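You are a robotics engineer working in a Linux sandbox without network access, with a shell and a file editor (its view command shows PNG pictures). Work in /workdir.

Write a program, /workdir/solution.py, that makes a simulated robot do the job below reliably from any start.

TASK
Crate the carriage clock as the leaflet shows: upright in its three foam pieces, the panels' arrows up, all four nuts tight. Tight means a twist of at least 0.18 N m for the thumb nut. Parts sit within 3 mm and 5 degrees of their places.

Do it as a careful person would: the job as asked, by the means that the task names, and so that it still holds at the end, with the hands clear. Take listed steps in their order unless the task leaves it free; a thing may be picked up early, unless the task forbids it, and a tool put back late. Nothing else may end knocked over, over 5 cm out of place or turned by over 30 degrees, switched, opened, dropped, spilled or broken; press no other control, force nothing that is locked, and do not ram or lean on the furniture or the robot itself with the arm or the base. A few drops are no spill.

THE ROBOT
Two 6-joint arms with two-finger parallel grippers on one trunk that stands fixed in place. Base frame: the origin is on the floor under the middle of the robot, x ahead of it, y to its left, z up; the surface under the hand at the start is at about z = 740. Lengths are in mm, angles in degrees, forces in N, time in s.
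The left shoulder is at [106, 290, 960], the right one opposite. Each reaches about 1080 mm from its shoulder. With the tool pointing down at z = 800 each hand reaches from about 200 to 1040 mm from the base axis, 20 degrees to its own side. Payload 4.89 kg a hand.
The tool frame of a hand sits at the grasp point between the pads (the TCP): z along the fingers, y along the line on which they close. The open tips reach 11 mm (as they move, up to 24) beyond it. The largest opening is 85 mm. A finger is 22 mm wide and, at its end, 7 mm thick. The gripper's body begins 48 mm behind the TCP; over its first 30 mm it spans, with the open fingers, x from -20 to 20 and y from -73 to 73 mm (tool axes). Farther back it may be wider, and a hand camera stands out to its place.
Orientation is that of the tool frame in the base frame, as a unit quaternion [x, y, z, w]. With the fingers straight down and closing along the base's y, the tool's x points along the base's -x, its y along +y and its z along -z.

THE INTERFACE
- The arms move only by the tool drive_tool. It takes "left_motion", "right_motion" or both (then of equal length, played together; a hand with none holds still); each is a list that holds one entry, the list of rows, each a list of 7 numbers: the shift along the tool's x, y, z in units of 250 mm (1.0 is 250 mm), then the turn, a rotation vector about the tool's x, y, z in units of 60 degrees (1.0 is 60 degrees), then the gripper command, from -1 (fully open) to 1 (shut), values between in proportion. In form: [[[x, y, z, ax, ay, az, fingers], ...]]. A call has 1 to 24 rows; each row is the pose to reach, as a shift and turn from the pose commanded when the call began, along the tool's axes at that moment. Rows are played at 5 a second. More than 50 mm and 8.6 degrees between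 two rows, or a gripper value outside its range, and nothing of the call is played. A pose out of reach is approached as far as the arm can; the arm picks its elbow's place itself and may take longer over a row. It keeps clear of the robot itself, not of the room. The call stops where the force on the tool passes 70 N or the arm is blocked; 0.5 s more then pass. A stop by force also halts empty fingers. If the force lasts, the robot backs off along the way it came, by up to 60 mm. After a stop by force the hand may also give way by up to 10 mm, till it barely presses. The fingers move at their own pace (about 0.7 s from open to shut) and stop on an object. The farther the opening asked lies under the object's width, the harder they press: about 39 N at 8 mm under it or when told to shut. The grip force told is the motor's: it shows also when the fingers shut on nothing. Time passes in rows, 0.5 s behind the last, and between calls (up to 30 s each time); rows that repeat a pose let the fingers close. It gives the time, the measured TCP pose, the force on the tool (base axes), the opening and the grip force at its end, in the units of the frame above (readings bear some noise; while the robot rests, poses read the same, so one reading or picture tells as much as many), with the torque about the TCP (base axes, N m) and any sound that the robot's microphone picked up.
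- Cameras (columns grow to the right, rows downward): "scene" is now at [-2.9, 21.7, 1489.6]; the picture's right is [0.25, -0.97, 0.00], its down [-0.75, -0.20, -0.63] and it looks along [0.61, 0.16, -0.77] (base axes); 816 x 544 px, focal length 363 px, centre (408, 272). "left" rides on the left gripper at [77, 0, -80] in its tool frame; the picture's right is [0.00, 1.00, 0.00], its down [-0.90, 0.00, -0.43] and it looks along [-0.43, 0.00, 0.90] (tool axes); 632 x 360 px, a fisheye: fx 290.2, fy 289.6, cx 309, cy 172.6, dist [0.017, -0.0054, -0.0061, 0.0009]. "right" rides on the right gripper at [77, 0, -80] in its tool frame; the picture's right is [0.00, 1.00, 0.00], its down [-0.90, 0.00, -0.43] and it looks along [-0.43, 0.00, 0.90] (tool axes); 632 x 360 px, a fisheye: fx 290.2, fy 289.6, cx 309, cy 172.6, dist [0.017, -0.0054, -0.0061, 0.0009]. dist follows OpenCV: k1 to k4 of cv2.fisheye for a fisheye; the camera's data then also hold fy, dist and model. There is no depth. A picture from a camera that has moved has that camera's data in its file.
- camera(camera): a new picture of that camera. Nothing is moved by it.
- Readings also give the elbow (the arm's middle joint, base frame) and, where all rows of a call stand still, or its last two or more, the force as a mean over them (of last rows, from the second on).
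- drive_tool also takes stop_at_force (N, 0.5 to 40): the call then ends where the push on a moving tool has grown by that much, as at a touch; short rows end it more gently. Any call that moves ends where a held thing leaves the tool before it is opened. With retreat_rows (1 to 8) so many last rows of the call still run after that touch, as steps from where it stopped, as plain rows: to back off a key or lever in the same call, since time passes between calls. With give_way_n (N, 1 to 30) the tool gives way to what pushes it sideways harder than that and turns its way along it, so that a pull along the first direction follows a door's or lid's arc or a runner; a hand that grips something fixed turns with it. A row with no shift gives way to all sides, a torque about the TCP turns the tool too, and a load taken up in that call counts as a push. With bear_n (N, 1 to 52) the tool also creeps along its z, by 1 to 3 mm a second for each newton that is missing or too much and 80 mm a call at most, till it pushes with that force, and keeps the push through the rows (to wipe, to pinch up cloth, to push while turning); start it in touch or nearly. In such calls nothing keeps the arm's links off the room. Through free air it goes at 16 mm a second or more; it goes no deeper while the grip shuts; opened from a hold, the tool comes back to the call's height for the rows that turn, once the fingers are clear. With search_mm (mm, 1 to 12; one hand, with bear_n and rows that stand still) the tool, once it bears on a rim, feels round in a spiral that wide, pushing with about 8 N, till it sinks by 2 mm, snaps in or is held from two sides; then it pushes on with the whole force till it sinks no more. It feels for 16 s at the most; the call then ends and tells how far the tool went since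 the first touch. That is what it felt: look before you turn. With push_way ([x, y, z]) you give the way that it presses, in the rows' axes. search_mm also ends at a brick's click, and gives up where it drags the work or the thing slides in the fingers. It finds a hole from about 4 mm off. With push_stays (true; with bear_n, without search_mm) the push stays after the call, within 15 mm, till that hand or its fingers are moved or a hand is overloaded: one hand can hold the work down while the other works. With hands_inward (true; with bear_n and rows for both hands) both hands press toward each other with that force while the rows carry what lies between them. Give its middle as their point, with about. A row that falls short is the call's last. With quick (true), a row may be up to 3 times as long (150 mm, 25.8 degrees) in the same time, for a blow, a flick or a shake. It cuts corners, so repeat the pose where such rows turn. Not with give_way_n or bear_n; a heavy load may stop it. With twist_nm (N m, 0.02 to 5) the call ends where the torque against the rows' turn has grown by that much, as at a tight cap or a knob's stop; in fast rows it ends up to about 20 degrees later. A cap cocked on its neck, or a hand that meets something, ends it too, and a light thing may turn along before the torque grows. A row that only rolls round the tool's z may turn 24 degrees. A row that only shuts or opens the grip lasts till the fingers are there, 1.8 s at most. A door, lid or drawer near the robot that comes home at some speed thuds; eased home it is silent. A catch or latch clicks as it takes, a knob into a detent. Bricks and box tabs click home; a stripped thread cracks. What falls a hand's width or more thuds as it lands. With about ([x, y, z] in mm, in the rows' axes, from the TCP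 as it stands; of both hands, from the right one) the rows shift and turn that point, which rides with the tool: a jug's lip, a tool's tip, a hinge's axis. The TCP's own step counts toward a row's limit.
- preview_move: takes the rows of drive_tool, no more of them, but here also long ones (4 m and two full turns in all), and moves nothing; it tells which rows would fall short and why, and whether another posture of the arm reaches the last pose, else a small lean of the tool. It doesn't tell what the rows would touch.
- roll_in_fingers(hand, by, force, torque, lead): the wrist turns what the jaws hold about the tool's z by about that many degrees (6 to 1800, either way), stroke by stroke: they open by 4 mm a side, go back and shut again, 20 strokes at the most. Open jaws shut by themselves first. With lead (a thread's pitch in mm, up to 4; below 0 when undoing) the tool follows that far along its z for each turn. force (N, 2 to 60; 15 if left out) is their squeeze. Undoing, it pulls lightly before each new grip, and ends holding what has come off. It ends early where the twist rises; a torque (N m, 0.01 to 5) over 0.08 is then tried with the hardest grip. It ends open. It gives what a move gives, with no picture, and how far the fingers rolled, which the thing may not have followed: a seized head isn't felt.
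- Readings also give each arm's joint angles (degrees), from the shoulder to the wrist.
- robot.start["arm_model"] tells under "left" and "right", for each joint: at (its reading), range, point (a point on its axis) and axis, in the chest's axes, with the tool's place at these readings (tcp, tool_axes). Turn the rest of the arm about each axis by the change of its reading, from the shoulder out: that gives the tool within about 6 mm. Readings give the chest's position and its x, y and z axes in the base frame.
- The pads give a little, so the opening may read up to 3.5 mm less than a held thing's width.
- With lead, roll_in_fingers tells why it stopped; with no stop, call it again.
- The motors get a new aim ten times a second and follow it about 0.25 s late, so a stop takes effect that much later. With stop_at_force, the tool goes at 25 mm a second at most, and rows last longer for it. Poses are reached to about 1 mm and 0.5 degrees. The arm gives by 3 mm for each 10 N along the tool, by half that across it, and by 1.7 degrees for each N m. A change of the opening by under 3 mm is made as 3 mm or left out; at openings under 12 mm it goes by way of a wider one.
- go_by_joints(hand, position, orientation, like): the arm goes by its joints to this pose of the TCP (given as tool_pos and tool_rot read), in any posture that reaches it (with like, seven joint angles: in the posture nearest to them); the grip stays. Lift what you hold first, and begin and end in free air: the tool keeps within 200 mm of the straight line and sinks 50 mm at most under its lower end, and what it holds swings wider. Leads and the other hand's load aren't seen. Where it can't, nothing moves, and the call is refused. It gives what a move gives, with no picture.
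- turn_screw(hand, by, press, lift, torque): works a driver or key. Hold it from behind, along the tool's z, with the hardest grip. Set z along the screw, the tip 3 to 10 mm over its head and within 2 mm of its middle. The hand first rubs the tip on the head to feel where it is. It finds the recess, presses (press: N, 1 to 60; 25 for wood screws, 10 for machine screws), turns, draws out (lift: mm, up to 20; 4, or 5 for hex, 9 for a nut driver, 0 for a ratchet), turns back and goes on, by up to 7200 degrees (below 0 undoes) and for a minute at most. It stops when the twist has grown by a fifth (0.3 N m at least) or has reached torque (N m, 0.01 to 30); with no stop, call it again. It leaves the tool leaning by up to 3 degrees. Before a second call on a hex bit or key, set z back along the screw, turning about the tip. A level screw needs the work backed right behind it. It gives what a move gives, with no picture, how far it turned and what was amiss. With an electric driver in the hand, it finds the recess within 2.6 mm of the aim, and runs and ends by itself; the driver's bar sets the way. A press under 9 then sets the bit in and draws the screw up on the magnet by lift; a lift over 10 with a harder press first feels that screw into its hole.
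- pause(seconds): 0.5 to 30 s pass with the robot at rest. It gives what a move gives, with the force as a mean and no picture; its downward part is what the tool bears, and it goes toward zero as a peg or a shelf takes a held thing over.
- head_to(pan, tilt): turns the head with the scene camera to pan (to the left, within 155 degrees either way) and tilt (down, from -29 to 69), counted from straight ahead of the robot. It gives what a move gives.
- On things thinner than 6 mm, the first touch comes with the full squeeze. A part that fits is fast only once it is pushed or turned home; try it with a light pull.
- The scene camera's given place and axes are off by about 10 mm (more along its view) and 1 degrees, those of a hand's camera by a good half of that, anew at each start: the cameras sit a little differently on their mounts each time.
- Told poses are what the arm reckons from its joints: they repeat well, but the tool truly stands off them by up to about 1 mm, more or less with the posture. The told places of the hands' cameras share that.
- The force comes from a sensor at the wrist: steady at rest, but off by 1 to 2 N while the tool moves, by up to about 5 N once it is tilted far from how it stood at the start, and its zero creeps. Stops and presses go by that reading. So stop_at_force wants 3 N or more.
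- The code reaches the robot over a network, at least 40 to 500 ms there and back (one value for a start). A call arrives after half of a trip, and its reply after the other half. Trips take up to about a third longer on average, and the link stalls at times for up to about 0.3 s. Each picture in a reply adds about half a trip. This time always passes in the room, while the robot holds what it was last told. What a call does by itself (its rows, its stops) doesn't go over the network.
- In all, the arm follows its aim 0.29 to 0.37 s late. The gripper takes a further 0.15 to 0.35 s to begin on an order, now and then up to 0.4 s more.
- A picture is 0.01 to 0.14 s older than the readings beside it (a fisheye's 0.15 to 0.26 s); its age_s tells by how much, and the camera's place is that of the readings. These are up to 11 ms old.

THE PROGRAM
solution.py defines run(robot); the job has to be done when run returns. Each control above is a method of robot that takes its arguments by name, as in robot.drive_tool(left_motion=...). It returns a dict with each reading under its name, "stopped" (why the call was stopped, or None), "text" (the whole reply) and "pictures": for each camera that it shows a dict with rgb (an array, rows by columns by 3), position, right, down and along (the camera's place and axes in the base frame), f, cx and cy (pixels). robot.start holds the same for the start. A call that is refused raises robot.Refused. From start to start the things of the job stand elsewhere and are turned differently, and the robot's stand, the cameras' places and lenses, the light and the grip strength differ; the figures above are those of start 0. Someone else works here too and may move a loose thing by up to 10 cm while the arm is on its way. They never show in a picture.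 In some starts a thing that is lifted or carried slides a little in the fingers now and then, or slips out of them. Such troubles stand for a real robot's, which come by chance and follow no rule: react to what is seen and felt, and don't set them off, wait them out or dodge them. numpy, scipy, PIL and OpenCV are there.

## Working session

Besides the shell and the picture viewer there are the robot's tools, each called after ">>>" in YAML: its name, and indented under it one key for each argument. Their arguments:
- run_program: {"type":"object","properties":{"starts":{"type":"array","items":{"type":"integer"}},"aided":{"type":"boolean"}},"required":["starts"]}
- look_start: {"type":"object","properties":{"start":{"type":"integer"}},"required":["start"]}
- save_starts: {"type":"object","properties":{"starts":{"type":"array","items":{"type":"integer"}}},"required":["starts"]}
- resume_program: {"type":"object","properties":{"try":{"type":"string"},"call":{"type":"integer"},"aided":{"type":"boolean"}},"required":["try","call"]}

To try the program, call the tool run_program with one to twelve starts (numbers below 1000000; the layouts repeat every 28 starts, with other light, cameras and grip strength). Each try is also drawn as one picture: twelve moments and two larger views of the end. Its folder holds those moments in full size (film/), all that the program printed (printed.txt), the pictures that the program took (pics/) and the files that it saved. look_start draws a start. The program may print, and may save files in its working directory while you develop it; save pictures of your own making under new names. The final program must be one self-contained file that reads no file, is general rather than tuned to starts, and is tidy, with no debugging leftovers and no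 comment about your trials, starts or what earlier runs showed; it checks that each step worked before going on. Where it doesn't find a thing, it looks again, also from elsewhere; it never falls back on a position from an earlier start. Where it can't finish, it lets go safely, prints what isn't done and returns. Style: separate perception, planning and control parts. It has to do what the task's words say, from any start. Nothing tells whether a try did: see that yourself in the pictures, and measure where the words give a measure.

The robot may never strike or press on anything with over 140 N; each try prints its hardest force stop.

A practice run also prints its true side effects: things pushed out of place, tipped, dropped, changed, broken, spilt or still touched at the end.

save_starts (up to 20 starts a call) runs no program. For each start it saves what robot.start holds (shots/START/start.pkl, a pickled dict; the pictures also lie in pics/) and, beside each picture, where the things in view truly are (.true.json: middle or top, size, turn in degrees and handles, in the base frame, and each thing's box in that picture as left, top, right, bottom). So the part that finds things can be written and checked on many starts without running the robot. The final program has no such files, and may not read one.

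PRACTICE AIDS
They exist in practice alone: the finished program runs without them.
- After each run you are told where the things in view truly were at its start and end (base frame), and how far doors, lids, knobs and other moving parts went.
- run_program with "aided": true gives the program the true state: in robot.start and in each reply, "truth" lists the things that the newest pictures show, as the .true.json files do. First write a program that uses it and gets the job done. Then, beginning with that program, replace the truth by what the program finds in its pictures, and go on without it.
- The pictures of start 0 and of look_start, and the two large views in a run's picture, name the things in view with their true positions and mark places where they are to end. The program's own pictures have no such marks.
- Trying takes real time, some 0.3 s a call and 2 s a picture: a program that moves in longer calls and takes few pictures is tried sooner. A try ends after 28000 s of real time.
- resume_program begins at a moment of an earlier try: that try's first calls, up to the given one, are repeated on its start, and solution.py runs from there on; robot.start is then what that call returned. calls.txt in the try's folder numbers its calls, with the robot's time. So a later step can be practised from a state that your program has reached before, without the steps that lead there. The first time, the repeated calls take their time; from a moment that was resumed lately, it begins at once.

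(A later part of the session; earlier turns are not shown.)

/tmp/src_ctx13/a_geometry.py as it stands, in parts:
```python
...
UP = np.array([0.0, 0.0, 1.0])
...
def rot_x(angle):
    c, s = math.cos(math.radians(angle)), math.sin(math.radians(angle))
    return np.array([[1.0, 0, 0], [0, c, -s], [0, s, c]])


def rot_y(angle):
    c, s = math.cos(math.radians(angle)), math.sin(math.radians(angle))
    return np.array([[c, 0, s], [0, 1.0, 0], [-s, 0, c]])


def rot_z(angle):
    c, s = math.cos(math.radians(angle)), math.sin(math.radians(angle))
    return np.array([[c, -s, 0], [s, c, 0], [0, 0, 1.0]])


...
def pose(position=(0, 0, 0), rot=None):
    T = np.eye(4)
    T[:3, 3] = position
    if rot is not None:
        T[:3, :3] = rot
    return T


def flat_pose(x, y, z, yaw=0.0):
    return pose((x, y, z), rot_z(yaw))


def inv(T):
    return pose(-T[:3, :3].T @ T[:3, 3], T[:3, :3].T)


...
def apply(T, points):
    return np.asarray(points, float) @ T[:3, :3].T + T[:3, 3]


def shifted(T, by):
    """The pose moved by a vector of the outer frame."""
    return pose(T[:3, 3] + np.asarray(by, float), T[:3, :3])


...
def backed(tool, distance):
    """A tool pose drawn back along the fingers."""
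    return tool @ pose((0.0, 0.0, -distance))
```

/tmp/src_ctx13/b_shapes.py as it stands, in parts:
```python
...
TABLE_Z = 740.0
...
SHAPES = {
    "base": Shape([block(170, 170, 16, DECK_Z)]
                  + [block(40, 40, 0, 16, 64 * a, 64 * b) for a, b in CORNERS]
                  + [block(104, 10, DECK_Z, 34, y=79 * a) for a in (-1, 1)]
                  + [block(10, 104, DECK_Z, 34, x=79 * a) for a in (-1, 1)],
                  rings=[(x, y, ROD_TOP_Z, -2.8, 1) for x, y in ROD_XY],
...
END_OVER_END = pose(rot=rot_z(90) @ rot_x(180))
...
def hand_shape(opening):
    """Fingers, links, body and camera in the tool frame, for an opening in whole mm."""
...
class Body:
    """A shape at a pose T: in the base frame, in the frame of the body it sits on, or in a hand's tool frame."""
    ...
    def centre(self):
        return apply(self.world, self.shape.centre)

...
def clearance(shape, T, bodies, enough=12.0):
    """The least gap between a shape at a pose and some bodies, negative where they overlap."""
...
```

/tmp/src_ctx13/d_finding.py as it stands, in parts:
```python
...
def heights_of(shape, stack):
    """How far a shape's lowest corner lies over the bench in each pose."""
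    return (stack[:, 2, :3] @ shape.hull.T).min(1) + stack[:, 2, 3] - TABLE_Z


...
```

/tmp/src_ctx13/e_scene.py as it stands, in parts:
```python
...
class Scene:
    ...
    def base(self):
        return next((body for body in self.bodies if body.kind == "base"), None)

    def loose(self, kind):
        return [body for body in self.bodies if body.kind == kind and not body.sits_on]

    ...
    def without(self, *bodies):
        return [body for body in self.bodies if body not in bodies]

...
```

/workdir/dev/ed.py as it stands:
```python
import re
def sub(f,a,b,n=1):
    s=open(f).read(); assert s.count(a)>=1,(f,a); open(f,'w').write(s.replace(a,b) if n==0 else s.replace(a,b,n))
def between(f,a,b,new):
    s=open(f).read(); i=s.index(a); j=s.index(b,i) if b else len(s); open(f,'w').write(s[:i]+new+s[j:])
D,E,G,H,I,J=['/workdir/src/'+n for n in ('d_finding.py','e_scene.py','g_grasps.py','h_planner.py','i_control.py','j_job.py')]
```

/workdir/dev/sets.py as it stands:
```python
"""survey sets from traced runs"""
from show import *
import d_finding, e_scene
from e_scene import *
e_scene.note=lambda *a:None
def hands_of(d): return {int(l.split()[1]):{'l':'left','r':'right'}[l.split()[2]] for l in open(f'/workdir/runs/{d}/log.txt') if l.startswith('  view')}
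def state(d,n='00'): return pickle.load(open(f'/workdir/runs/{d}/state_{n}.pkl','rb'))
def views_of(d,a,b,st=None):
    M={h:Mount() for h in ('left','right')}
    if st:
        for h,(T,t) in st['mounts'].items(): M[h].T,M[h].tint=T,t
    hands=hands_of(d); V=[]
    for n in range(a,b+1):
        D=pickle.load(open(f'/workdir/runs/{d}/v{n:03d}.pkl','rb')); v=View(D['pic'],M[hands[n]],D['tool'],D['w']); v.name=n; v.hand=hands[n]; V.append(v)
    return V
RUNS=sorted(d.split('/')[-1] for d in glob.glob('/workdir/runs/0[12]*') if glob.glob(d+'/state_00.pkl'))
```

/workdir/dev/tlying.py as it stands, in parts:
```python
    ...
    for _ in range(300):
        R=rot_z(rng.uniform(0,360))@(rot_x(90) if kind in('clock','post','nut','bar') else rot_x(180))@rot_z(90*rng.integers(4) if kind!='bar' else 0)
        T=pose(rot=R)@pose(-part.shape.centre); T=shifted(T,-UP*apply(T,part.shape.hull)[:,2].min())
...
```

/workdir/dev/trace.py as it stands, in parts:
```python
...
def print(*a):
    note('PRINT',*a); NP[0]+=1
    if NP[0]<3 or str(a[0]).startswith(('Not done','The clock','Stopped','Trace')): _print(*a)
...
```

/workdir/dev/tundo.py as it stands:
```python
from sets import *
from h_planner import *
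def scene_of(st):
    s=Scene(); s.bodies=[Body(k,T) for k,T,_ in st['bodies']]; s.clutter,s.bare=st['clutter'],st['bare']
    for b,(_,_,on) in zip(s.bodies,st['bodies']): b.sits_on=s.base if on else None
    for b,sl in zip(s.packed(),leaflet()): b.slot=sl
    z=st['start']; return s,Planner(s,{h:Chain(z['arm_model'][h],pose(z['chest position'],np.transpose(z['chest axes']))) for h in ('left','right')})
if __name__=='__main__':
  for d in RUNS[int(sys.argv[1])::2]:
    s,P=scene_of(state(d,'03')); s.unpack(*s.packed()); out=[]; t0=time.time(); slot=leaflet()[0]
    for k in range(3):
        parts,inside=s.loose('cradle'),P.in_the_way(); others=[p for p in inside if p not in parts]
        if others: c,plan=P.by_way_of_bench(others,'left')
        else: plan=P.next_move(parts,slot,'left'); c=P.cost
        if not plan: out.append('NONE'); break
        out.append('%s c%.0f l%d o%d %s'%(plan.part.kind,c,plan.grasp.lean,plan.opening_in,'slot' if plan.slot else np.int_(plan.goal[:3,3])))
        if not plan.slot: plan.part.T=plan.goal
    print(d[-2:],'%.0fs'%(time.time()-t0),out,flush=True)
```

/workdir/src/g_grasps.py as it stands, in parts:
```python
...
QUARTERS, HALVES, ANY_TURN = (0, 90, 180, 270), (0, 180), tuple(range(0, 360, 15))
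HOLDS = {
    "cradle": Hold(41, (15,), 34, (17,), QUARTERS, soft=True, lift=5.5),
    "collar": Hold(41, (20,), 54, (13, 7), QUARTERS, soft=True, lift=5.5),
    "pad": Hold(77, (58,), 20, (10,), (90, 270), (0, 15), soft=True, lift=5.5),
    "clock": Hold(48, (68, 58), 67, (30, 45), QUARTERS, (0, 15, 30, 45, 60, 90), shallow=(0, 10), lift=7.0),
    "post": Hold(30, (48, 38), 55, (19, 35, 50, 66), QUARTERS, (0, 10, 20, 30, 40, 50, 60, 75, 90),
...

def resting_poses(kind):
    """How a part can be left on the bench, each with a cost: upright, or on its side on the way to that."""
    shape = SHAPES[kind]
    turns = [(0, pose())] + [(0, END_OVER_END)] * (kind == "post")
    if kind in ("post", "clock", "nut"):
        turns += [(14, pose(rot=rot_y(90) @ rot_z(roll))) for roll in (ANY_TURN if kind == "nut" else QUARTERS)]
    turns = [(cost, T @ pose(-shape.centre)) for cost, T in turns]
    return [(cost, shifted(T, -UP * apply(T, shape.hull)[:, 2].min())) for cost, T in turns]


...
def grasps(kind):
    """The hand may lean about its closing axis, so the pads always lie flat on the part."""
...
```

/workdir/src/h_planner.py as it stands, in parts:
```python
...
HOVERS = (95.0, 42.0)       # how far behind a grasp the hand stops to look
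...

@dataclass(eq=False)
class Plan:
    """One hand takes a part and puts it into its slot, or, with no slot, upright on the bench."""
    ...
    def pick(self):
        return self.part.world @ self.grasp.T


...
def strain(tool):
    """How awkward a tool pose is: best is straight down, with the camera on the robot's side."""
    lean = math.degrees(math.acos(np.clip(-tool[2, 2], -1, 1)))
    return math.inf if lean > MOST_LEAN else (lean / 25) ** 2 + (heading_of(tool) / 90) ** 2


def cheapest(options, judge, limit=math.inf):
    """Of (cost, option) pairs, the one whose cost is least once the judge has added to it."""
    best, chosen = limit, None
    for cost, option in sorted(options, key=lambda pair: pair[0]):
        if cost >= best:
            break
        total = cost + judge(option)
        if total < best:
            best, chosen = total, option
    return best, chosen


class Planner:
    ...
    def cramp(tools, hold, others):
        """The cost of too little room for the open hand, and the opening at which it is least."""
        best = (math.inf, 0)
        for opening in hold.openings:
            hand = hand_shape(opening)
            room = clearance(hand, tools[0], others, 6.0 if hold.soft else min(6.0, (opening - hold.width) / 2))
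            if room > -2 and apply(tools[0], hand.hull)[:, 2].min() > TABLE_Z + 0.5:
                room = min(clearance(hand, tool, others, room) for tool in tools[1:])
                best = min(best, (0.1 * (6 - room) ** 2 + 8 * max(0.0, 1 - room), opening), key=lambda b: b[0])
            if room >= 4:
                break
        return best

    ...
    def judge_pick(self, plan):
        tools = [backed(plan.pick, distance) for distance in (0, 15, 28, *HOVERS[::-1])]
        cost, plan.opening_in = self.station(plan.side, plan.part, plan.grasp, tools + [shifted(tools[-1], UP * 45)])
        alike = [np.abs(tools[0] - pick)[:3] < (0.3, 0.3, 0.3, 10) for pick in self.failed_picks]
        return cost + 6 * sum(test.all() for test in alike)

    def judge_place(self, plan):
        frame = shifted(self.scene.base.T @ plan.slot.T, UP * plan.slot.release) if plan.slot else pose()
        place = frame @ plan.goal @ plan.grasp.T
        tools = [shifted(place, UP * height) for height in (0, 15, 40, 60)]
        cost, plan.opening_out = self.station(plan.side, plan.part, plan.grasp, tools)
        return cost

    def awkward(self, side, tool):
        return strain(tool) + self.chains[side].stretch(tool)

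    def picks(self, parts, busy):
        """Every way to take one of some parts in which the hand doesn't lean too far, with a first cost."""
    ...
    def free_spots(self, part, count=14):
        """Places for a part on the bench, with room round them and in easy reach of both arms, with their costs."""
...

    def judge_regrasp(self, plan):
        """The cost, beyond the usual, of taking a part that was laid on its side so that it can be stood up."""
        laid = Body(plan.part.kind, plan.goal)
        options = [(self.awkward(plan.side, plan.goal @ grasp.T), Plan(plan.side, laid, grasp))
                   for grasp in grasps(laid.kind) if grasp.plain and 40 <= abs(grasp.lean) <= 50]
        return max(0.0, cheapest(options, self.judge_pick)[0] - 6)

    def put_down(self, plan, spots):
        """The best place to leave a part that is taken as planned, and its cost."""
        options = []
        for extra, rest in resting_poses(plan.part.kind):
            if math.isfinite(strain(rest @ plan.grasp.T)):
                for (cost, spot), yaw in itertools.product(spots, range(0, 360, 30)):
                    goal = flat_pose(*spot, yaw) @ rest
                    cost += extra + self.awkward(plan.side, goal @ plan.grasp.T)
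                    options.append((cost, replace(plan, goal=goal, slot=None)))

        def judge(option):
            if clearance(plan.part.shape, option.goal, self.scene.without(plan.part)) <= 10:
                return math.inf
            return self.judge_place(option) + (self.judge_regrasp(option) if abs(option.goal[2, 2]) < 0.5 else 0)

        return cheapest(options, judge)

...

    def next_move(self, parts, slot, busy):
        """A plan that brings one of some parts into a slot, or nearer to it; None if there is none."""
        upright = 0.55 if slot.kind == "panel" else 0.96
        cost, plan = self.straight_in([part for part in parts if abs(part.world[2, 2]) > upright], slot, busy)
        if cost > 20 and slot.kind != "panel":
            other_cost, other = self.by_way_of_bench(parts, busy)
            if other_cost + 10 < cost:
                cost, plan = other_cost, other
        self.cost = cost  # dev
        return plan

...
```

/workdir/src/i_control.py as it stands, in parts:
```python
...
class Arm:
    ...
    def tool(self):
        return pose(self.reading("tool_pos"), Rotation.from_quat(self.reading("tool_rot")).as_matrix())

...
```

```bash
cd /workdir; kill -- -$(cat /tmp/bash_jobs.1000/4d4e8f44a16b/pid); cat > /tmp/e2.py <<'EOF'
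from ed import *
between(G,'def resting_poses(kind):','@dataclass(eq=False)\nclass Grasp','''def resting_poses(kind, lying):
    """How a part can be left on the bench: upright, or lying on its side on the way to that."""
    shape = SHAPES[kind]
    turns = [pose()] + [END_OVER_END] * (kind == "post")
    if lying:
        rolls = {"post": QUARTERS, "clock": QUARTERS, "nut": ANY_TURN}.get(kind, ())
        turns = [pose(rot=rot_y(90) @ rot_z(roll)) for roll in rolls]
    turns = [T @ pose(-shape.centre) for T in turns]
    return [shifted(T, -UP * apply(T, shape.hull)[:, 2].min()) for T in turns]


''')
between(H,'    def put_down(self, plan, spots):','    def next_move','''    def put_down(self, plan, spots, lying):
        """The best place to leave a part that is taken as planned, and its cost."""
        options = []
        for rest in resting_poses(plan.part.kind, lying):
            if math.isfinite(strain(rest @ plan.grasp.T)):
                for (cost, spot), yaw in itertools.product(spots, range(0, 360, 30)):
                    goal = flat_pose(*spot, yaw) @ rest
                    cost += self.awkward(plan.side, goal @ plan.grasp.T)
                    options.append((cost, replace(plan, goal=goal, slot=None)))

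        def judge(option):
            if clearance(plan.part.shape, option.goal, self.scene.without(plan.part)) <= 10:
                return math.inf
            return self.judge_place(option) + (self.judge_regrasp(option) if lying else 0)

        return cheapest(options, judge)

    def onto_bench(self, parts, busy, lying):
        """The best way to take one of some parts and leave it on the bench, and its cost."""
        whole, spots = {}, {part: self.free_spots(part) for part in parts}
        parts = [part for part in parts if spots[part]]

        def least_to_come(plan):
            return ((abs(plan.grasp.lean) - 90 * lying) / 25) ** 2 + spots[plan.part][0][0]

        def judge(plan):
            cost = self.judge_pick(plan)
            if math.isfinite(cost):
                more, whole[plan] = self.put_down(plan, spots[plan.part], lying)
                cost += more - least_to_come(plan)
            return cost

        cost, plan = cheapest([(cost + least_to_come(plan), plan) for cost, plan in self.picks(parts, busy)], judge)
        return cost + 16 * lying, whole.get(plan)

    def by_way_of_bench(self, parts, busy):
        """The best way to stand one of some parts on the bench, or else to lay it there anew, and its cost."""
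        ways = [self.onto_bench(parts, busy, lying=False)]
        if ways[0][0] > 24:
            ways.append(self.onto_bench(parts, busy, lying=True))
        return min(ways, key=lambda way: way[0])

''')
EOF
dev/py /tmp/e2.py; grep -n "resting_poses\|put_down" dev/*.py src/*.py
(timeout 500 dev/py dev/tlying.py post 0 > /tmp/l0.txt 2>&1 & timeout 500 dev/py dev/tlying.py clock 1 > /tmp/l1.txt 2>&1; wait); cat /tmp/l0.txt /tmp/l1.txt | cut -c1-110
```

```text
src/g_grasps.py:101:def resting_poses(kind, lying):
src/h_planner.py:282:    def put_down(self, plan, spots, lying):
src/h_planner.py:285:        for rest in resting_poses(plan.part.kind, lying):
src/h_planner.py:310:                more, whole[plan] = self.put_down(plan, spots[plan.part], lying)
019_start56 [429 127 755] [577 219] 3s ['c12 l-50 up', 'c3 l0 slot']
019_start56 [484 115 755] [577 219] 3s ['c20 l90 side', 'c10 l-40 up', 'c2 l0 slot']
019_start58 [ 384 -115  755] [575  45] 13s ['c14 l-50 up', 'c2 l0 slot']
019_start58 [425   0 755] [575  45] 15s ['c13 l60 up', 'c3 l0 slot']
019_start60 [ 378 -152  755] [570 204] 4s ['c12 l50 up', 'c5 l0 slot']
019_start60 [414  55 755] [570 204] 3s ['c11 l40 up', 'c1 l0 slot']
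019_start63 [471 -86 755] [678   3] 3s ['c11 l40 up', 'c4 l0 slot']
019_start63 [525 -59 755] [678   3] 7s ['c12 l40 up', 'c3 l0 slot']
019_start65 [ 627 -301  755] [575  94] 14s ['c16 l-40 up', 'c2 l0 slot']
019_start65 [697 -86 755] [575  94] 23s ['c16 l-40 up', 'c3 l0 slot']
019_start69 [ 728 -202  755] [675 144] 1s ['c13 l-40 up', 'c4 l0 slot']
019_start69 [674 137 755] [675 144] 4s ['NONE', [('base', -4), ('cradle', -3), ('clock', 9), ('collar', 31)], 
022_start74 [551 -47 755] [625  94] 23s ['c17 l-60 up', 'c4 l0 slot']
022_start74 [746 -22 755] [625  94] 34s ['c17 l-50 up', 'c2 l0 slot']
022_start82 [655  19 755] [574 144] 4s ['c18 l-60 up', 'c3 l0 slot']
022_start82 [657  53 755] [574 144] 3s ['c18 l-60 up', 'c3 l0 slot']
022_start86 [362 -92 755] [574  44] 1s ['c11 l40 up', 'c3 l0 slot']
022_start86 [382 -63 755] [574  44] 3s ['c11 l40 up', 'c3 l0 slot']
026_start115 [516  96 755] [674 144] 74s ['c15 l60 up', 'c4 l0 slot']
026_start115 [505 115 755] [674 144] 17s ['c15 l60 up', 'c4 l0 slot']
026_start119 [532 -28 755] [677   4] 4s ['c11 l40 up', 'c3 l0 slot']
026_start119 [523 -54 755] [677   4] 3s ['c10 l40 up', 'c3 l0 slot']
026_start122 [446 -74 755] [524 146] 9s ['c20 l-60 up', 'c2 l0 slot']
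026_start122 [658 109 755] [524 146] 8s ['c18 l50 up', 'c2 l0 slot']
026_start129 [ 476 -226  755] [672  65] 33s ['c17 l-60 up', 'c4 l0 slot']
026_start129 [613 -76 755] [672  65] 22s ['c17 l40 up', 'c5 l0 slot']
026_start135 [ 565 -166  755] [524 144] 2s ['c13 l-60 up', 'c3 l0 slot']
026_start135 [549 112 755] [524 144] 4s ['NONE', [('base', -7), ('bar', 28), ('bar', 16), ('cradle', -4), ('cl
026_start139 [ 441 -100  755] [524 194] 10s ['c19 l-30 up', 'c1 l0 slot']
026_start139 [447  50 755] [524 194] 5s ['c15 l-60 up', 'c3 l0 slot']
027_start143 [455  51 755] [674 145] 3s ['c10 l40 up', 'c3 l0 slot']
027_start143 [538 148 755] [674 145] 44s ['c16 l40 up', 'c4 l0 slot']
027_start149 [ 629 -252  755] [574  94] 9s ['c16 l-60 up', 'c1 l0 slot']
027_start149 [728 -71 755] [574  94] 10s ['c18 l-60 up', 'c2 l0 slot']
2 of 34
019_start57 [633 243 763] [575  95] 1s ['c13 l45 up', 'c2 l0 slot']
019_start57 [540 224 763] [575  95] 1s ['c22 l-90 side', 'c10 l-45 up', 'c1 l0 slot']
019_start59 [694 405 763] [675 145] 0s ['c14 l60 up', 'c5 l0 slot']
019_start59 [621 326 763] [675 145] 3s ['c20 l-60 up', 'c4 l0 slot']
019_start61 [598 353 763] [575 194] 2s ['c21 l-90 side', 'c11 l-45 up', 'c2 l0 slot']
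019_start61 [707 336 763] [575 194] 4s ['c26 l90 side', 'c11 l60 up', 'c2 l0 slot']
019_start64 [615 411 763] [566   5] 0s ['NONE', [('collar', 11), ('pad', 14)], '[-1.  -0.3  0. ]']
019_start64 [607 218 763] [566   5] 1s ['c16 l60 up', 'c1 l0 slot']
019_start66 [576 384 763] [524 145] 0s ['c12 l60 up', 'c2 l0 slot']
019_start66 [455 316 763] [524 145] 1s ['c11 l-45 up', 'c3 l0 slot']
019_start70 [979 443 763] [725  95] 0s ['c12 l60 up', 'c2 l0 slot']
019_start70 [824 226 763] [725  95] 1s ['c29 l-90 side', 'c11 l-45 up', 'c2 l0 slot']
022_start79 [687 375 763] [524 144] 2s ['c17 l-45 up', 'c2 l0 slot']
022_start79 [568 290 763] [524 144] 0s ['c11 l60 up', 'c2 l0 slot']
022_start83 [521 373 763] [525 194] 0s ['c13 l60 up', 'c2 l0 slot']
022_start83 [517 339 763] [525 194] 2s ['c21 l-90 side', 'c11 l45 up', 'c3 l0 slot']
026_start113 [533 323 763] [575  95] 0s ['c10 l-45 up', 'c3 l0 slot']
026_start113 [645 242 763] [575  95] 1s ['c21 l90 side', 'c10 l45 up', 'c2 l0 slot']
026_start118 [740 525 763] [724  44] 2s ['c17 l-60 up', 'c2 l0 slot']
026_start118 [741 206 763] [724  44] 5s ['c22 l-90 side', 'c12 l45 up', 'c4 l0 slot']
026_start120 [639 436 763] [567   5] 1s ['c12 l60 up', 'c4 l0 slot']
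026_start120 [543 148 763] [567   5] 1s ['c21 l-90 side', 'c10 l-45 up', 'c3 l0 slot']
026_start124 [644 252 763] [625  45] 0s ['c11 l-45 up', 'c1 l0 slot']
026_start124 [621 177 763] [625  45] 1s ['c21 l90 side', 'c11 l45 up', 'c2 l0 slot']
026_start134 [586 294 763] [529  59] 0s ['c11 l45 up', 'c2 l0 slot']
026_start134 [640 173 763] [529  59] 2s ['c19 l45 up', 'c2 l0 slot']
026_start136 [627 246 763] [576   0] 0s ['c12 l60 up', 'c3 l0 slot']
026_start136 [645 185 763] [576   0] 0s ['c11 l60 up', 'c3 l0 slot']
027_start140 [644 399 763] [576 220] 0s ['c10 l45 up', 'c2 l0 slot']
027_start140 [711 295 763] [576 220] 2s ['c19 l45 up', 'c2 l0 slot']
027_start144 [634 404 763] [570 204] 1s ['c12 l45 up', 'c3 l0 slot']
027_start144 [534 359 763] [570 204] 5s ['c21 l-90 side', 'c12 l-45 up', 'c3 l0 slot']
027_start149 [635 315 763] [574  94] 0s ['c10 l45 up', 'c3 l0 slot']
027_start149 [591 214 763] [574  94] 0s ['NONE', [('base', 3), ('cradle', 26)], '[-0.9 -0.3  0. ]']
2 of 34
```

```bash
cd /workdir; (timeout 200 dev/py dev/tlying.py nut 0 > /tmp/l0.txt 2>&1 & timeout 200 dev/py dev/tlying.py nut 1 > /tmp/l1.txt 2>&1; wait); cat /tmp/l0.txt /tmp/l1.txt | cut -c1-130; cat dev/x_drop.py
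```

```text
019_start56 [462 202 753] [579 217] 3s ['c19 l45 up', 'c4 l0 slot']
019_start56 [469 204 753] [579 217] 3s ['NONE', [('base', 10), ('cradle', 33), ('post', 27), ('panel', 27)], '[-0.2 -1.   0. ]']
019_start60 [433 249 753] [570 203] 164s ['NONE', [('base', 36), ('post', 40)], '[ 0.7 -0.7  0. ]']
019_start60 [468 264 753] [570 203] 2s ['c16 l45 up', 'c2 l0 slot']
# practice only: provoke drops and misplacements
import re as _re
_m=_re.search(r'start(\d+)',os.getcwd()); START=int(_m.group(1)) if _m else 0
_rnd=np.random.default_rng(START)
DROPS={}
for _k,_slots,_p in (('cradle',[0],.5),('clock',[1],.4),('collar',[2],.5),('post',[3,4,5,6],.7),('panel',[9,10],.3),('pad',[11],.7),('top',[12],.7),('bar',[13,14],1.),('nut',[15],1.)):
    _n=int(_rnd.choice(_slots)); _h=_rnd.uniform(70,135)
    if _rnd.random()<globals().get('CHANCE',{}).get(_k,_p): DROPS[_n]=_h
SPECIAL=globals().get('SPECIALS',{}).get(START)
if SPECIAL: DROPS={n:h for n,h in DROPS.items() if n>2}
note('INJECT',DROPS,SPECIAL)
_lift=Job.lift
def lift(self,plan):
    n=self.slots.index(self.to_do[0])
    if n not in DROPS or plan.part.kind!=self.to_do[0].kind: return _lift(self,plan)
    arm=self.arm; h=DROPS.pop(n); touch=arm.touch; z0=arm.tool[2,3]
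    def dropping(*way,**k):
        del arm.touch
        top=way[-1][0]; r=touch(*way[:-1],(at_height(top,min(z0+h,top[2,3])),30),**k)
        if r: return r
        hold=HOLDS[plan.part.kind]; note('PRINT injected drop',plan.part.kind,'%.0f'%(arm.tool[2,3]-z0))
        arm.set_opening(hold.openings[0] if hold.soft else hold.width+7); self.link.drive({arm:[arm.commanded]*3}); arm.set_opening(hold.width if hold.soft else 0)
        return None
    arm.touch=dropping
    return _lift(self,plan)
Job.lift=lift
_pack2=Job.pack; DONE=set()
def pack(self,slot):
    if SPECIAL=='cradle' and slot.kind=='cradle' and not DONE:
        slot.bias=(2.8,0); slot.play=(9,9)
    if SPECIAL=='cradle' and slot.kind=='clock' and not DONE:
        slot.bias=(2.8,0)
    if SPECIAL=='cradle' and slot.kind=='collar' and not DONE:
        DONE.add(1); self.slots[0].bias=self.slots[1].bias=(0,0); self.slots[0].play=(1.2,.9)
    if SPECIAL=='clock' and slot.kind=='clock' and not DONE:
        c=self.scene.loose('clock')[0]; slot.T=slot.T@pose(rot=rot_z(90)); chk=self.check
        def check(part,s):
            del self.check; DONE.add(1); slot.T=leaflet()[1].T; return chk(part,s)
        slot.T=leaflet()[1].T@pose(rot=rot_z(90)); self.check=check
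    if SPECIAL=='collar' and slot.kind=='collar' and not DONE:
        slot.bias=(0,2.4); chk=self.check
        def check(part,s):
            del self.check; DONE.add(1); slot.bias=(0,0); return chk(part,s)
        self.check=check
    return _pack2(self,slot)
Job.pack=pack
```

```bash
cd /workdir; cat > /tmp/e2.py <<'EOF'
from ed import *
between(H,'    def judge_regrasp(self, plan):','        def judge(option):\n            if clearance(plan.part.shape, option.goal','''    def judge_regrasp(self, plan):
        """The cost, beyond the usual, of taking a part that was laid on its side so that it can be stood up."""
        laid = Body(plan.part.kind, plan.goal)
        options = [(self.awkward(plan.side, plan.goal @ grasp.T), Plan(plan.side, laid, grasp))
                   for grasp in standing_grasps(laid.kind) if can_hold(plan.goal @ grasp.T)]
        return max(0.0, cheapest(options, self.judge_pick)[0] - 6)

    def put_down(self, plan, spots, lying):
        """The best place to leave a part that is taken as planned, and its cost."""
        options = []
        for rest in resting_poses(plan.part.kind, lying):
            if can_hold(rest @ plan.grasp.T):
                for (cost, spot), yaw in itertools.product(spots, range(0, 360, 30)):
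                    goal = flat_pose(*spot, yaw) @ rest
                    cost += self.awkward(plan.side, goal @ plan.grasp.T)
                    options.append((cost, replace(plan, goal=goal, slot=None)))

''')
sub(H,'''def cheapest(options''','''def can_hold(tool):
    """Whether a hand in this pose has its fingers level, and doesn't lean too far."""
    return abs(tool[2, 1]) < 0.1 and math.isfinite(strain(tool))


@lru_cache(maxsize=None)
def standing_grasps(kind):
    """The grasps that lean half way, and so can take a lying part and stand it up."""
    return [grasp for grasp in grasps(kind) if 40 <= abs(grasp.lean) <= 50
            and any(can_hold(rest @ grasp.T) for rest in resting_poses(kind, lying=False))]


def cheapest(options''')
sub(H,'''            hand = hand_shape(opening)
            room = clearance(hand, tools[0], others, 6.0 if hold.soft else min(6.0, (opening - hold.width) / 2))
            if room > -2 and apply(tools[0], hand.hull)[:, 2].min() > TABLE_Z + 0.5:
''','''            hand = hand_shape(opening)
            if apply(tools[0], hand.hull)[:, 2].min() < TABLE_Z + 0.5:
                continue
            room = clearance(hand, tools[0], others, 6.0 if hold.soft else min(6.0, (opening - hold.width) / 2))
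            if room > -2:
''')
EOF
dev/py /tmp/e2.py
sed -i "s/R=rot_z(rng.uniform(0,360))@(rot_x(90) if kind in('clock','post','nut','bar') else rot_x(180))/R=rot_z(rng.uniform(0,360))@(rot_x(float(sys.argv[3])))/" dev/tlying.py
(timeout 250 dev/py dev/tlying.py nut 0 90 > /tmp/l0.txt 2>&1 & timeout 250 dev/py dev/tlying.py nut 1 180 > /tmp/l1.txt 2>&1; wait); cat /tmp/l0.txt /tmp/l1.txt | cut -c1-130
```

```text
019_start56 [462 202 753] [579 217] 2s ['c19 l45 up', 'c4 l0 slot']
019_start56 [469 204 753] [579 217] 0s ['NONE', [('base', 10), ('cradle', 33), ('post', 27), ('panel', 27)], '[-0.2 -1.   0. ]']
019_start60 [433 249 753] [570 203] 4s ['c34 l45 side', 'c15 l-45 up', 'c4 l0 slot']
019_start60 [468 264 753] [570 203] 2s ['c16 l45 up', 'c2 l0 slot']
019_start65 [414 173 753] [574  95] 11s ['c33 l45 side', 'c14 l-45 up', 'c2 l0 slot']
019_start65 [458 174 753] [574  95] 4s ['c16 l-45 up', 'c2 l0 slot']
019_start70 [536 115 753] [726  93] 8s ['c18 l45 up', 'c5 l0 slot']
019_start70 [668 206 753] [726  93] 14s ['c46 l45 up', 'c5 l0 slot']
022_start82 [505 258 753] [574 143] 8s ['c29 l-45 side', 'c14 l45 up', 'c1 l0 slot']
022_start82 [534  21 753] [574 143] 4s ['c17 l-45 up', 'c2 l0 slot']
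022_start86 [419 141 753] [575  44] 5s ['c19 l45 up', 'c5 l0 slot']
022_start86 [521 163 753] [575  44] 2s ['c29 l-45 side', 'c13 l45 up', 'c2 l0 slot']
026_start136 [381  25 753] [577   0] 15s ['c31 l45 side', 'c13 l-45 up', 'c3 l0 slot']
026_start136 [462  27 753] [577   0] 0s ['NONE', [('base', 18), ('nut', 4), ('post', 27), ('panel', 34)], '[-1.  -0.2  0. ]']
2 of 14
```

```bash
cd /workdir; cat > /tmp/t1.py <<'EOF'
from tundo import *
s,P=scene_of(state('019_start57','16'))
part=s.loose('nut')[0]; print(part.centre, s.base.centre,[np.int_(n.centre) for n in s.loose('nut')])
part.T=pose((*part.centre[:2],756),rot_x(180))
t0=time.time()
pk=sorted(P.picks([part],'left'),key=lambda t:t[0]); spots=P.free_spots(part); print(len(pk),time.time()-t0)
print(len(standing_grasps('nut')))
for c,pl in pk[:60:6]:
    t0=time.time(); j=P.judge_pick(pl); t1=time.time(); r=P.put_down(pl,spots,True) if np.isfinite(j) else None
    print(round(c,1),pl.side,pl.grasp.lean,np.round(pl.pick[:3,2],2),np.int_(pl.pick[:3,3]),j,r and r[0],'%.1f %.1f'%(t1-t0,time.time()-t1),flush=True)
EOF
timeout 300 dev/py /tmp/t1.py
```

```text
[440.82 -27.21 746.89] [574.4   96.11 826.92] [array([440, -27, 746]), array([440, 110, 747]), array([590, 230, 747])]
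384 0.18102216720581055
192
5.0 left -45 [ 0.68 -0.18 -0.71] [431 -24 762] inf None 0.1 0.0
5.4 left -45 [ 0.35 -0.61 -0.71] [435 -18 762] inf None 0.0 0.0
5.6 left 45 [-0.35 -0.61 -0.71] [445 -18 762] inf None 0.0 0.0
5.7 left -45 [ 0.71 -0.   -0.71] [426 -27 762] inf None 0.0 0.0
5.9 left 45 [-0.61  0.35 -0.71] [449 -32 762] inf None 0.0 0.0
6.0 left -45 [-0.   -0.71 -0.71] [440 -17 762] inf None 0.0 0.0
6.1 right -45 [ 0.35  0.61 -0.71] [435 -35 762] inf None 0.0 0.0
6.2 left 45 [-0.68 -0.18 -0.71] [454 -23 762] inf None 0.0 0.0
6.3 left -45 [ 0.18  0.68 -0.71] [438 -36 762] inf None 0.0 0.0
6.4 left 45 [ 0.18 -0.68 -0.71] [438 -17 762] inf None 0.0 0.0
```

```bash
cd /workdir; cat > /tmp/t1.py <<'EOF'
from tundo import *
s,P=scene_of(state('019_start57','16'))
part=s.loose('nut')[0]
part.T=pose((*part.centre[:2],756),rot_x(180))
pk=sorted(P.picks([part],'left'),key=lambda t:t[0]); spots=P.free_spots(part)
seen=set()
for c,pl in pk:
    key=tuple(np.round((inv(pose(rot=rot_z(0)))@pl.pick)[2,3:4],1))+(round(np.linalg.norm(pl.pick[:2,3]-part.centre[:2])),)
    if key in seen: continue
    seen.add(key)
    tools = [backed(pl.pick, d) for d in (0, 15, 28, *HOVERS[::-1])]
    t0=time.time(); j=P.judge_pick(pl); t1=time.time(); r=P.put_down(pl,spots,True) if np.isfinite(j) else None
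    print(key,round(c,1),pl.side,pl.grasp.lean,[round(apply(pl.pick,hand_shape(o).hull)[:,2].min()-740,1) for o in (44,35,27)],P.cramp(tools,HOLDS['nut'],s.without(part)),j,r and r[0],'%.1f %.1f'%(t1-t0,time.time()-t1),flush=True)
print([(b.kind,round(clearance(part.shape,part.T,[b],90))) for b in s.without(part) if clearance(part.shape,part.T,[b],90)<90])
print(sum(np.isfinite(P.judge_pick(pl)) for c,pl in pk))
EOF
timeout 400 dev/py /tmp/t1.py
```

```text
(np.float64(762.2), 10) 5.0 left -45 [np.float64(-1.1), np.float64(-2.0), np.float64(-2.5)] (inf, 0) inf None 0.1 0.1
(np.float64(762.2), 14) 5.7 left -45 [np.float64(-1.1), np.float64(-2.0), np.float64(-2.5)] (inf, 0) inf None 0.0 0.0
(np.float64(765.7), 10) 7.4 left -45 [np.float64(2.4), np.float64(1.5), np.float64(1.0)] (0.0, 44) 1.0 inf 0.1 5.9
(np.float64(765.7), 14) 8.1 left -45 [np.float64(2.4), np.float64(1.5), np.float64(1.0)] (0.0, 44) 0.8 6.289942263701248 0.0 0.4
[('base', 48), ('pegboard', 47), ('cradle', 89), ('post', 53), ('panel', 79), ('panel', 79)]
98
```

```bash
cd /workdir; cat > /tmp/e2.py <<'EOF'
from ed import *
between(H,'def can_hold(tool):','def cheapest(options','''def over_bench(tool, opening):
    return apply(tool, hand_shape(opening).hull)[:, 2].min() > TABLE_Z + 0.5


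def can_hold(kind, T, grasp):
    """Whether a hand can be at a part on the bench with its fingers level, and without leaning too far."""
    tool = T @ grasp.T
    return abs(tool[2, 1]) < 0.1 and math.isfinite(strain(tool)) and over_bench(tool, HOLDS[kind].openings[0])


@lru_cache(maxsize=None)
def standing_grasps(kind):
    """The grasps that lean half way, and so can take a lying part and stand it up."""
    return [grasp for grasp in grasps(kind) if 40 <= abs(grasp.lean) <= 50
            and any(can_hold(kind, rest, grasp) for rest in resting_poses(kind, lying=False))]


''')
sub(H,'''            if apply(tools[0], hand.hull)[:, 2].min() < TABLE_Z + 0.5:
                continue''','''            if not over_bench(tools[0], opening):
                continue''')
sub(H,'if can_hold(plan.goal @ grasp.T)]','if can_hold(laid.kind, plan.goal, grasp)]')
sub(H,'''            if can_hold(rest @ plan.grasp.T):''','''            if can_hold(plan.part.kind, rest, plan.grasp):''')
sub(H,'goal = flat_pose(*spot, yaw) @ rest','goal = flat_pose(*spot[:2], 0, yaw) @ rest')
sub(G,'''    return [shifted(T, -UP * apply(T, shape.hull)[:, 2].min()) for T in turns]''','''    return [shifted(T, -UP * heights_of(shape, T[None])[0]) for T in turns]''')
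EOF
dev/py /tmp/e2.py
(timeout 250 dev/py dev/tlying.py post 0 90 > /tmp/l0.txt 2>&1 & timeout 250 dev/py dev/tlying.py nut 1 180 > /tmp/l1.txt 2>&1; wait); cat /tmp/l0.txt /tmp/l1.txt | cut -c1-130
```

```text
019_start56 [429 127 755] [577 219] 3s ['c12 l-50 up', 'c3 l0 slot']
019_start56 [484 115 755] [577 219] 3s ['c20 l90 side', 'c10 l-40 up', 'c2 l0 slot']
019_start58 [ 384 -115  755] [575  45] 13s ['c14 l-50 up', 'c2 l0 slot']
019_start58 [425   0 755] [575  45] 15s ['c13 l60 up', 'c3 l0 slot']
019_start60 [ 378 -152  755] [570 204] 3s ['c12 l50 up', 'c5 l0 slot']
019_start60 [414  55 755] [570 204] 3s ['c11 l40 up', 'c1 l0 slot']
019_start63 [471 -86 755] [678   3] 4s ['c11 l40 up', 'c4 l0 slot']
019_start63 [525 -59 755] [678   3] 8s ['c12 l40 up', 'c3 l0 slot']
019_start65 [ 627 -301  755] [575  94] 15s ['c16 l-40 up', 'c2 l0 slot']
019_start65 [697 -86 755] [575  94] 22s ['c16 l-40 up', 'c3 l0 slot']
019_start69 [ 728 -202  755] [675 144] 1s ['c13 l-40 up', 'c4 l0 slot']
019_start69 [674 137 755] [675 144] 3s ['NONE', [('base', -4), ('cradle', -3), ('clock', 9), ('collar', 31)], '[-1.   0.2  0. ]']
022_start74 [551 -47 755] [625  94] 22s ['c17 l-60 up', 'c4 l0 slot']
022_start74 [746 -22 755] [625  94] 32s ['c17 l-50 up', 'c2 l0 slot']
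022_start82 [655  19 755] [574 144] 3s ['c18 l-60 up', 'c3 l0 slot']
022_start82 [657  53 755] [574 144] 3s ['c18 l-60 up', 'c3 l0 slot']
022_start86 [362 -92 755] [574  44] 1s ['c11 l40 up', 'c3 l0 slot']
022_start86 [382 -63 755] [574  44] 3s ['c11 l40 up', 'c3 l0 slot']
026_start115 [516  96 755] [674 144] 64s ['c15 l60 up', 'c4 l0 slot']
026_start115 [505 115 755] [674 144] 14s ['c15 l60 up', 'c4 l0 slot']
026_start119 [532 -28 755] [677   4] 4s ['c11 l40 up', 'c3 l0 slot']
026_start119 [523 -54 755] [677   4] 2s ['c10 l40 up', 'c3 l0 slot']
019_start57 [419  -3 748] [574  96] 64s ['c31 l-45 side', 'c13 l45 up', 'c2 l0 slot']
019_start57 [580 -44 748] [574  96] 77s ['c36 l45 side', 'c16 l-45 up', 'c2 l0 slot']
019_start61 [406 184 748] [573 192] 78s ['c34 l-45 side', 'c15 l45 up', 'c2 l0 slot']
019_start61 [466 261 748] [573 192] 16s ['c53 l-45 side', 'c15 l45 up', 'c2 l0 slot']
019_start69 [557 188 748] [674 144] 13s ['c33 l-45 side', 'c14 l45 up', 'c2 l0 slot']
```

```bash
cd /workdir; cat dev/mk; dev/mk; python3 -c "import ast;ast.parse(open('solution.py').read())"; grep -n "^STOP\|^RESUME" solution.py
```

```text
#!/bin/bash
# mk [STOP] [RESUME state file] [extra.py]: traced dev build
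cd /workdir; echo "STOP=${1:-99}; RESUME='${2}'" > /tmp/cfg.py; dev/py dev/build.py /tmp/cfg.py dev/trace.py $3
built 2732 lines
2660:STOP=99; RESUME=''
```

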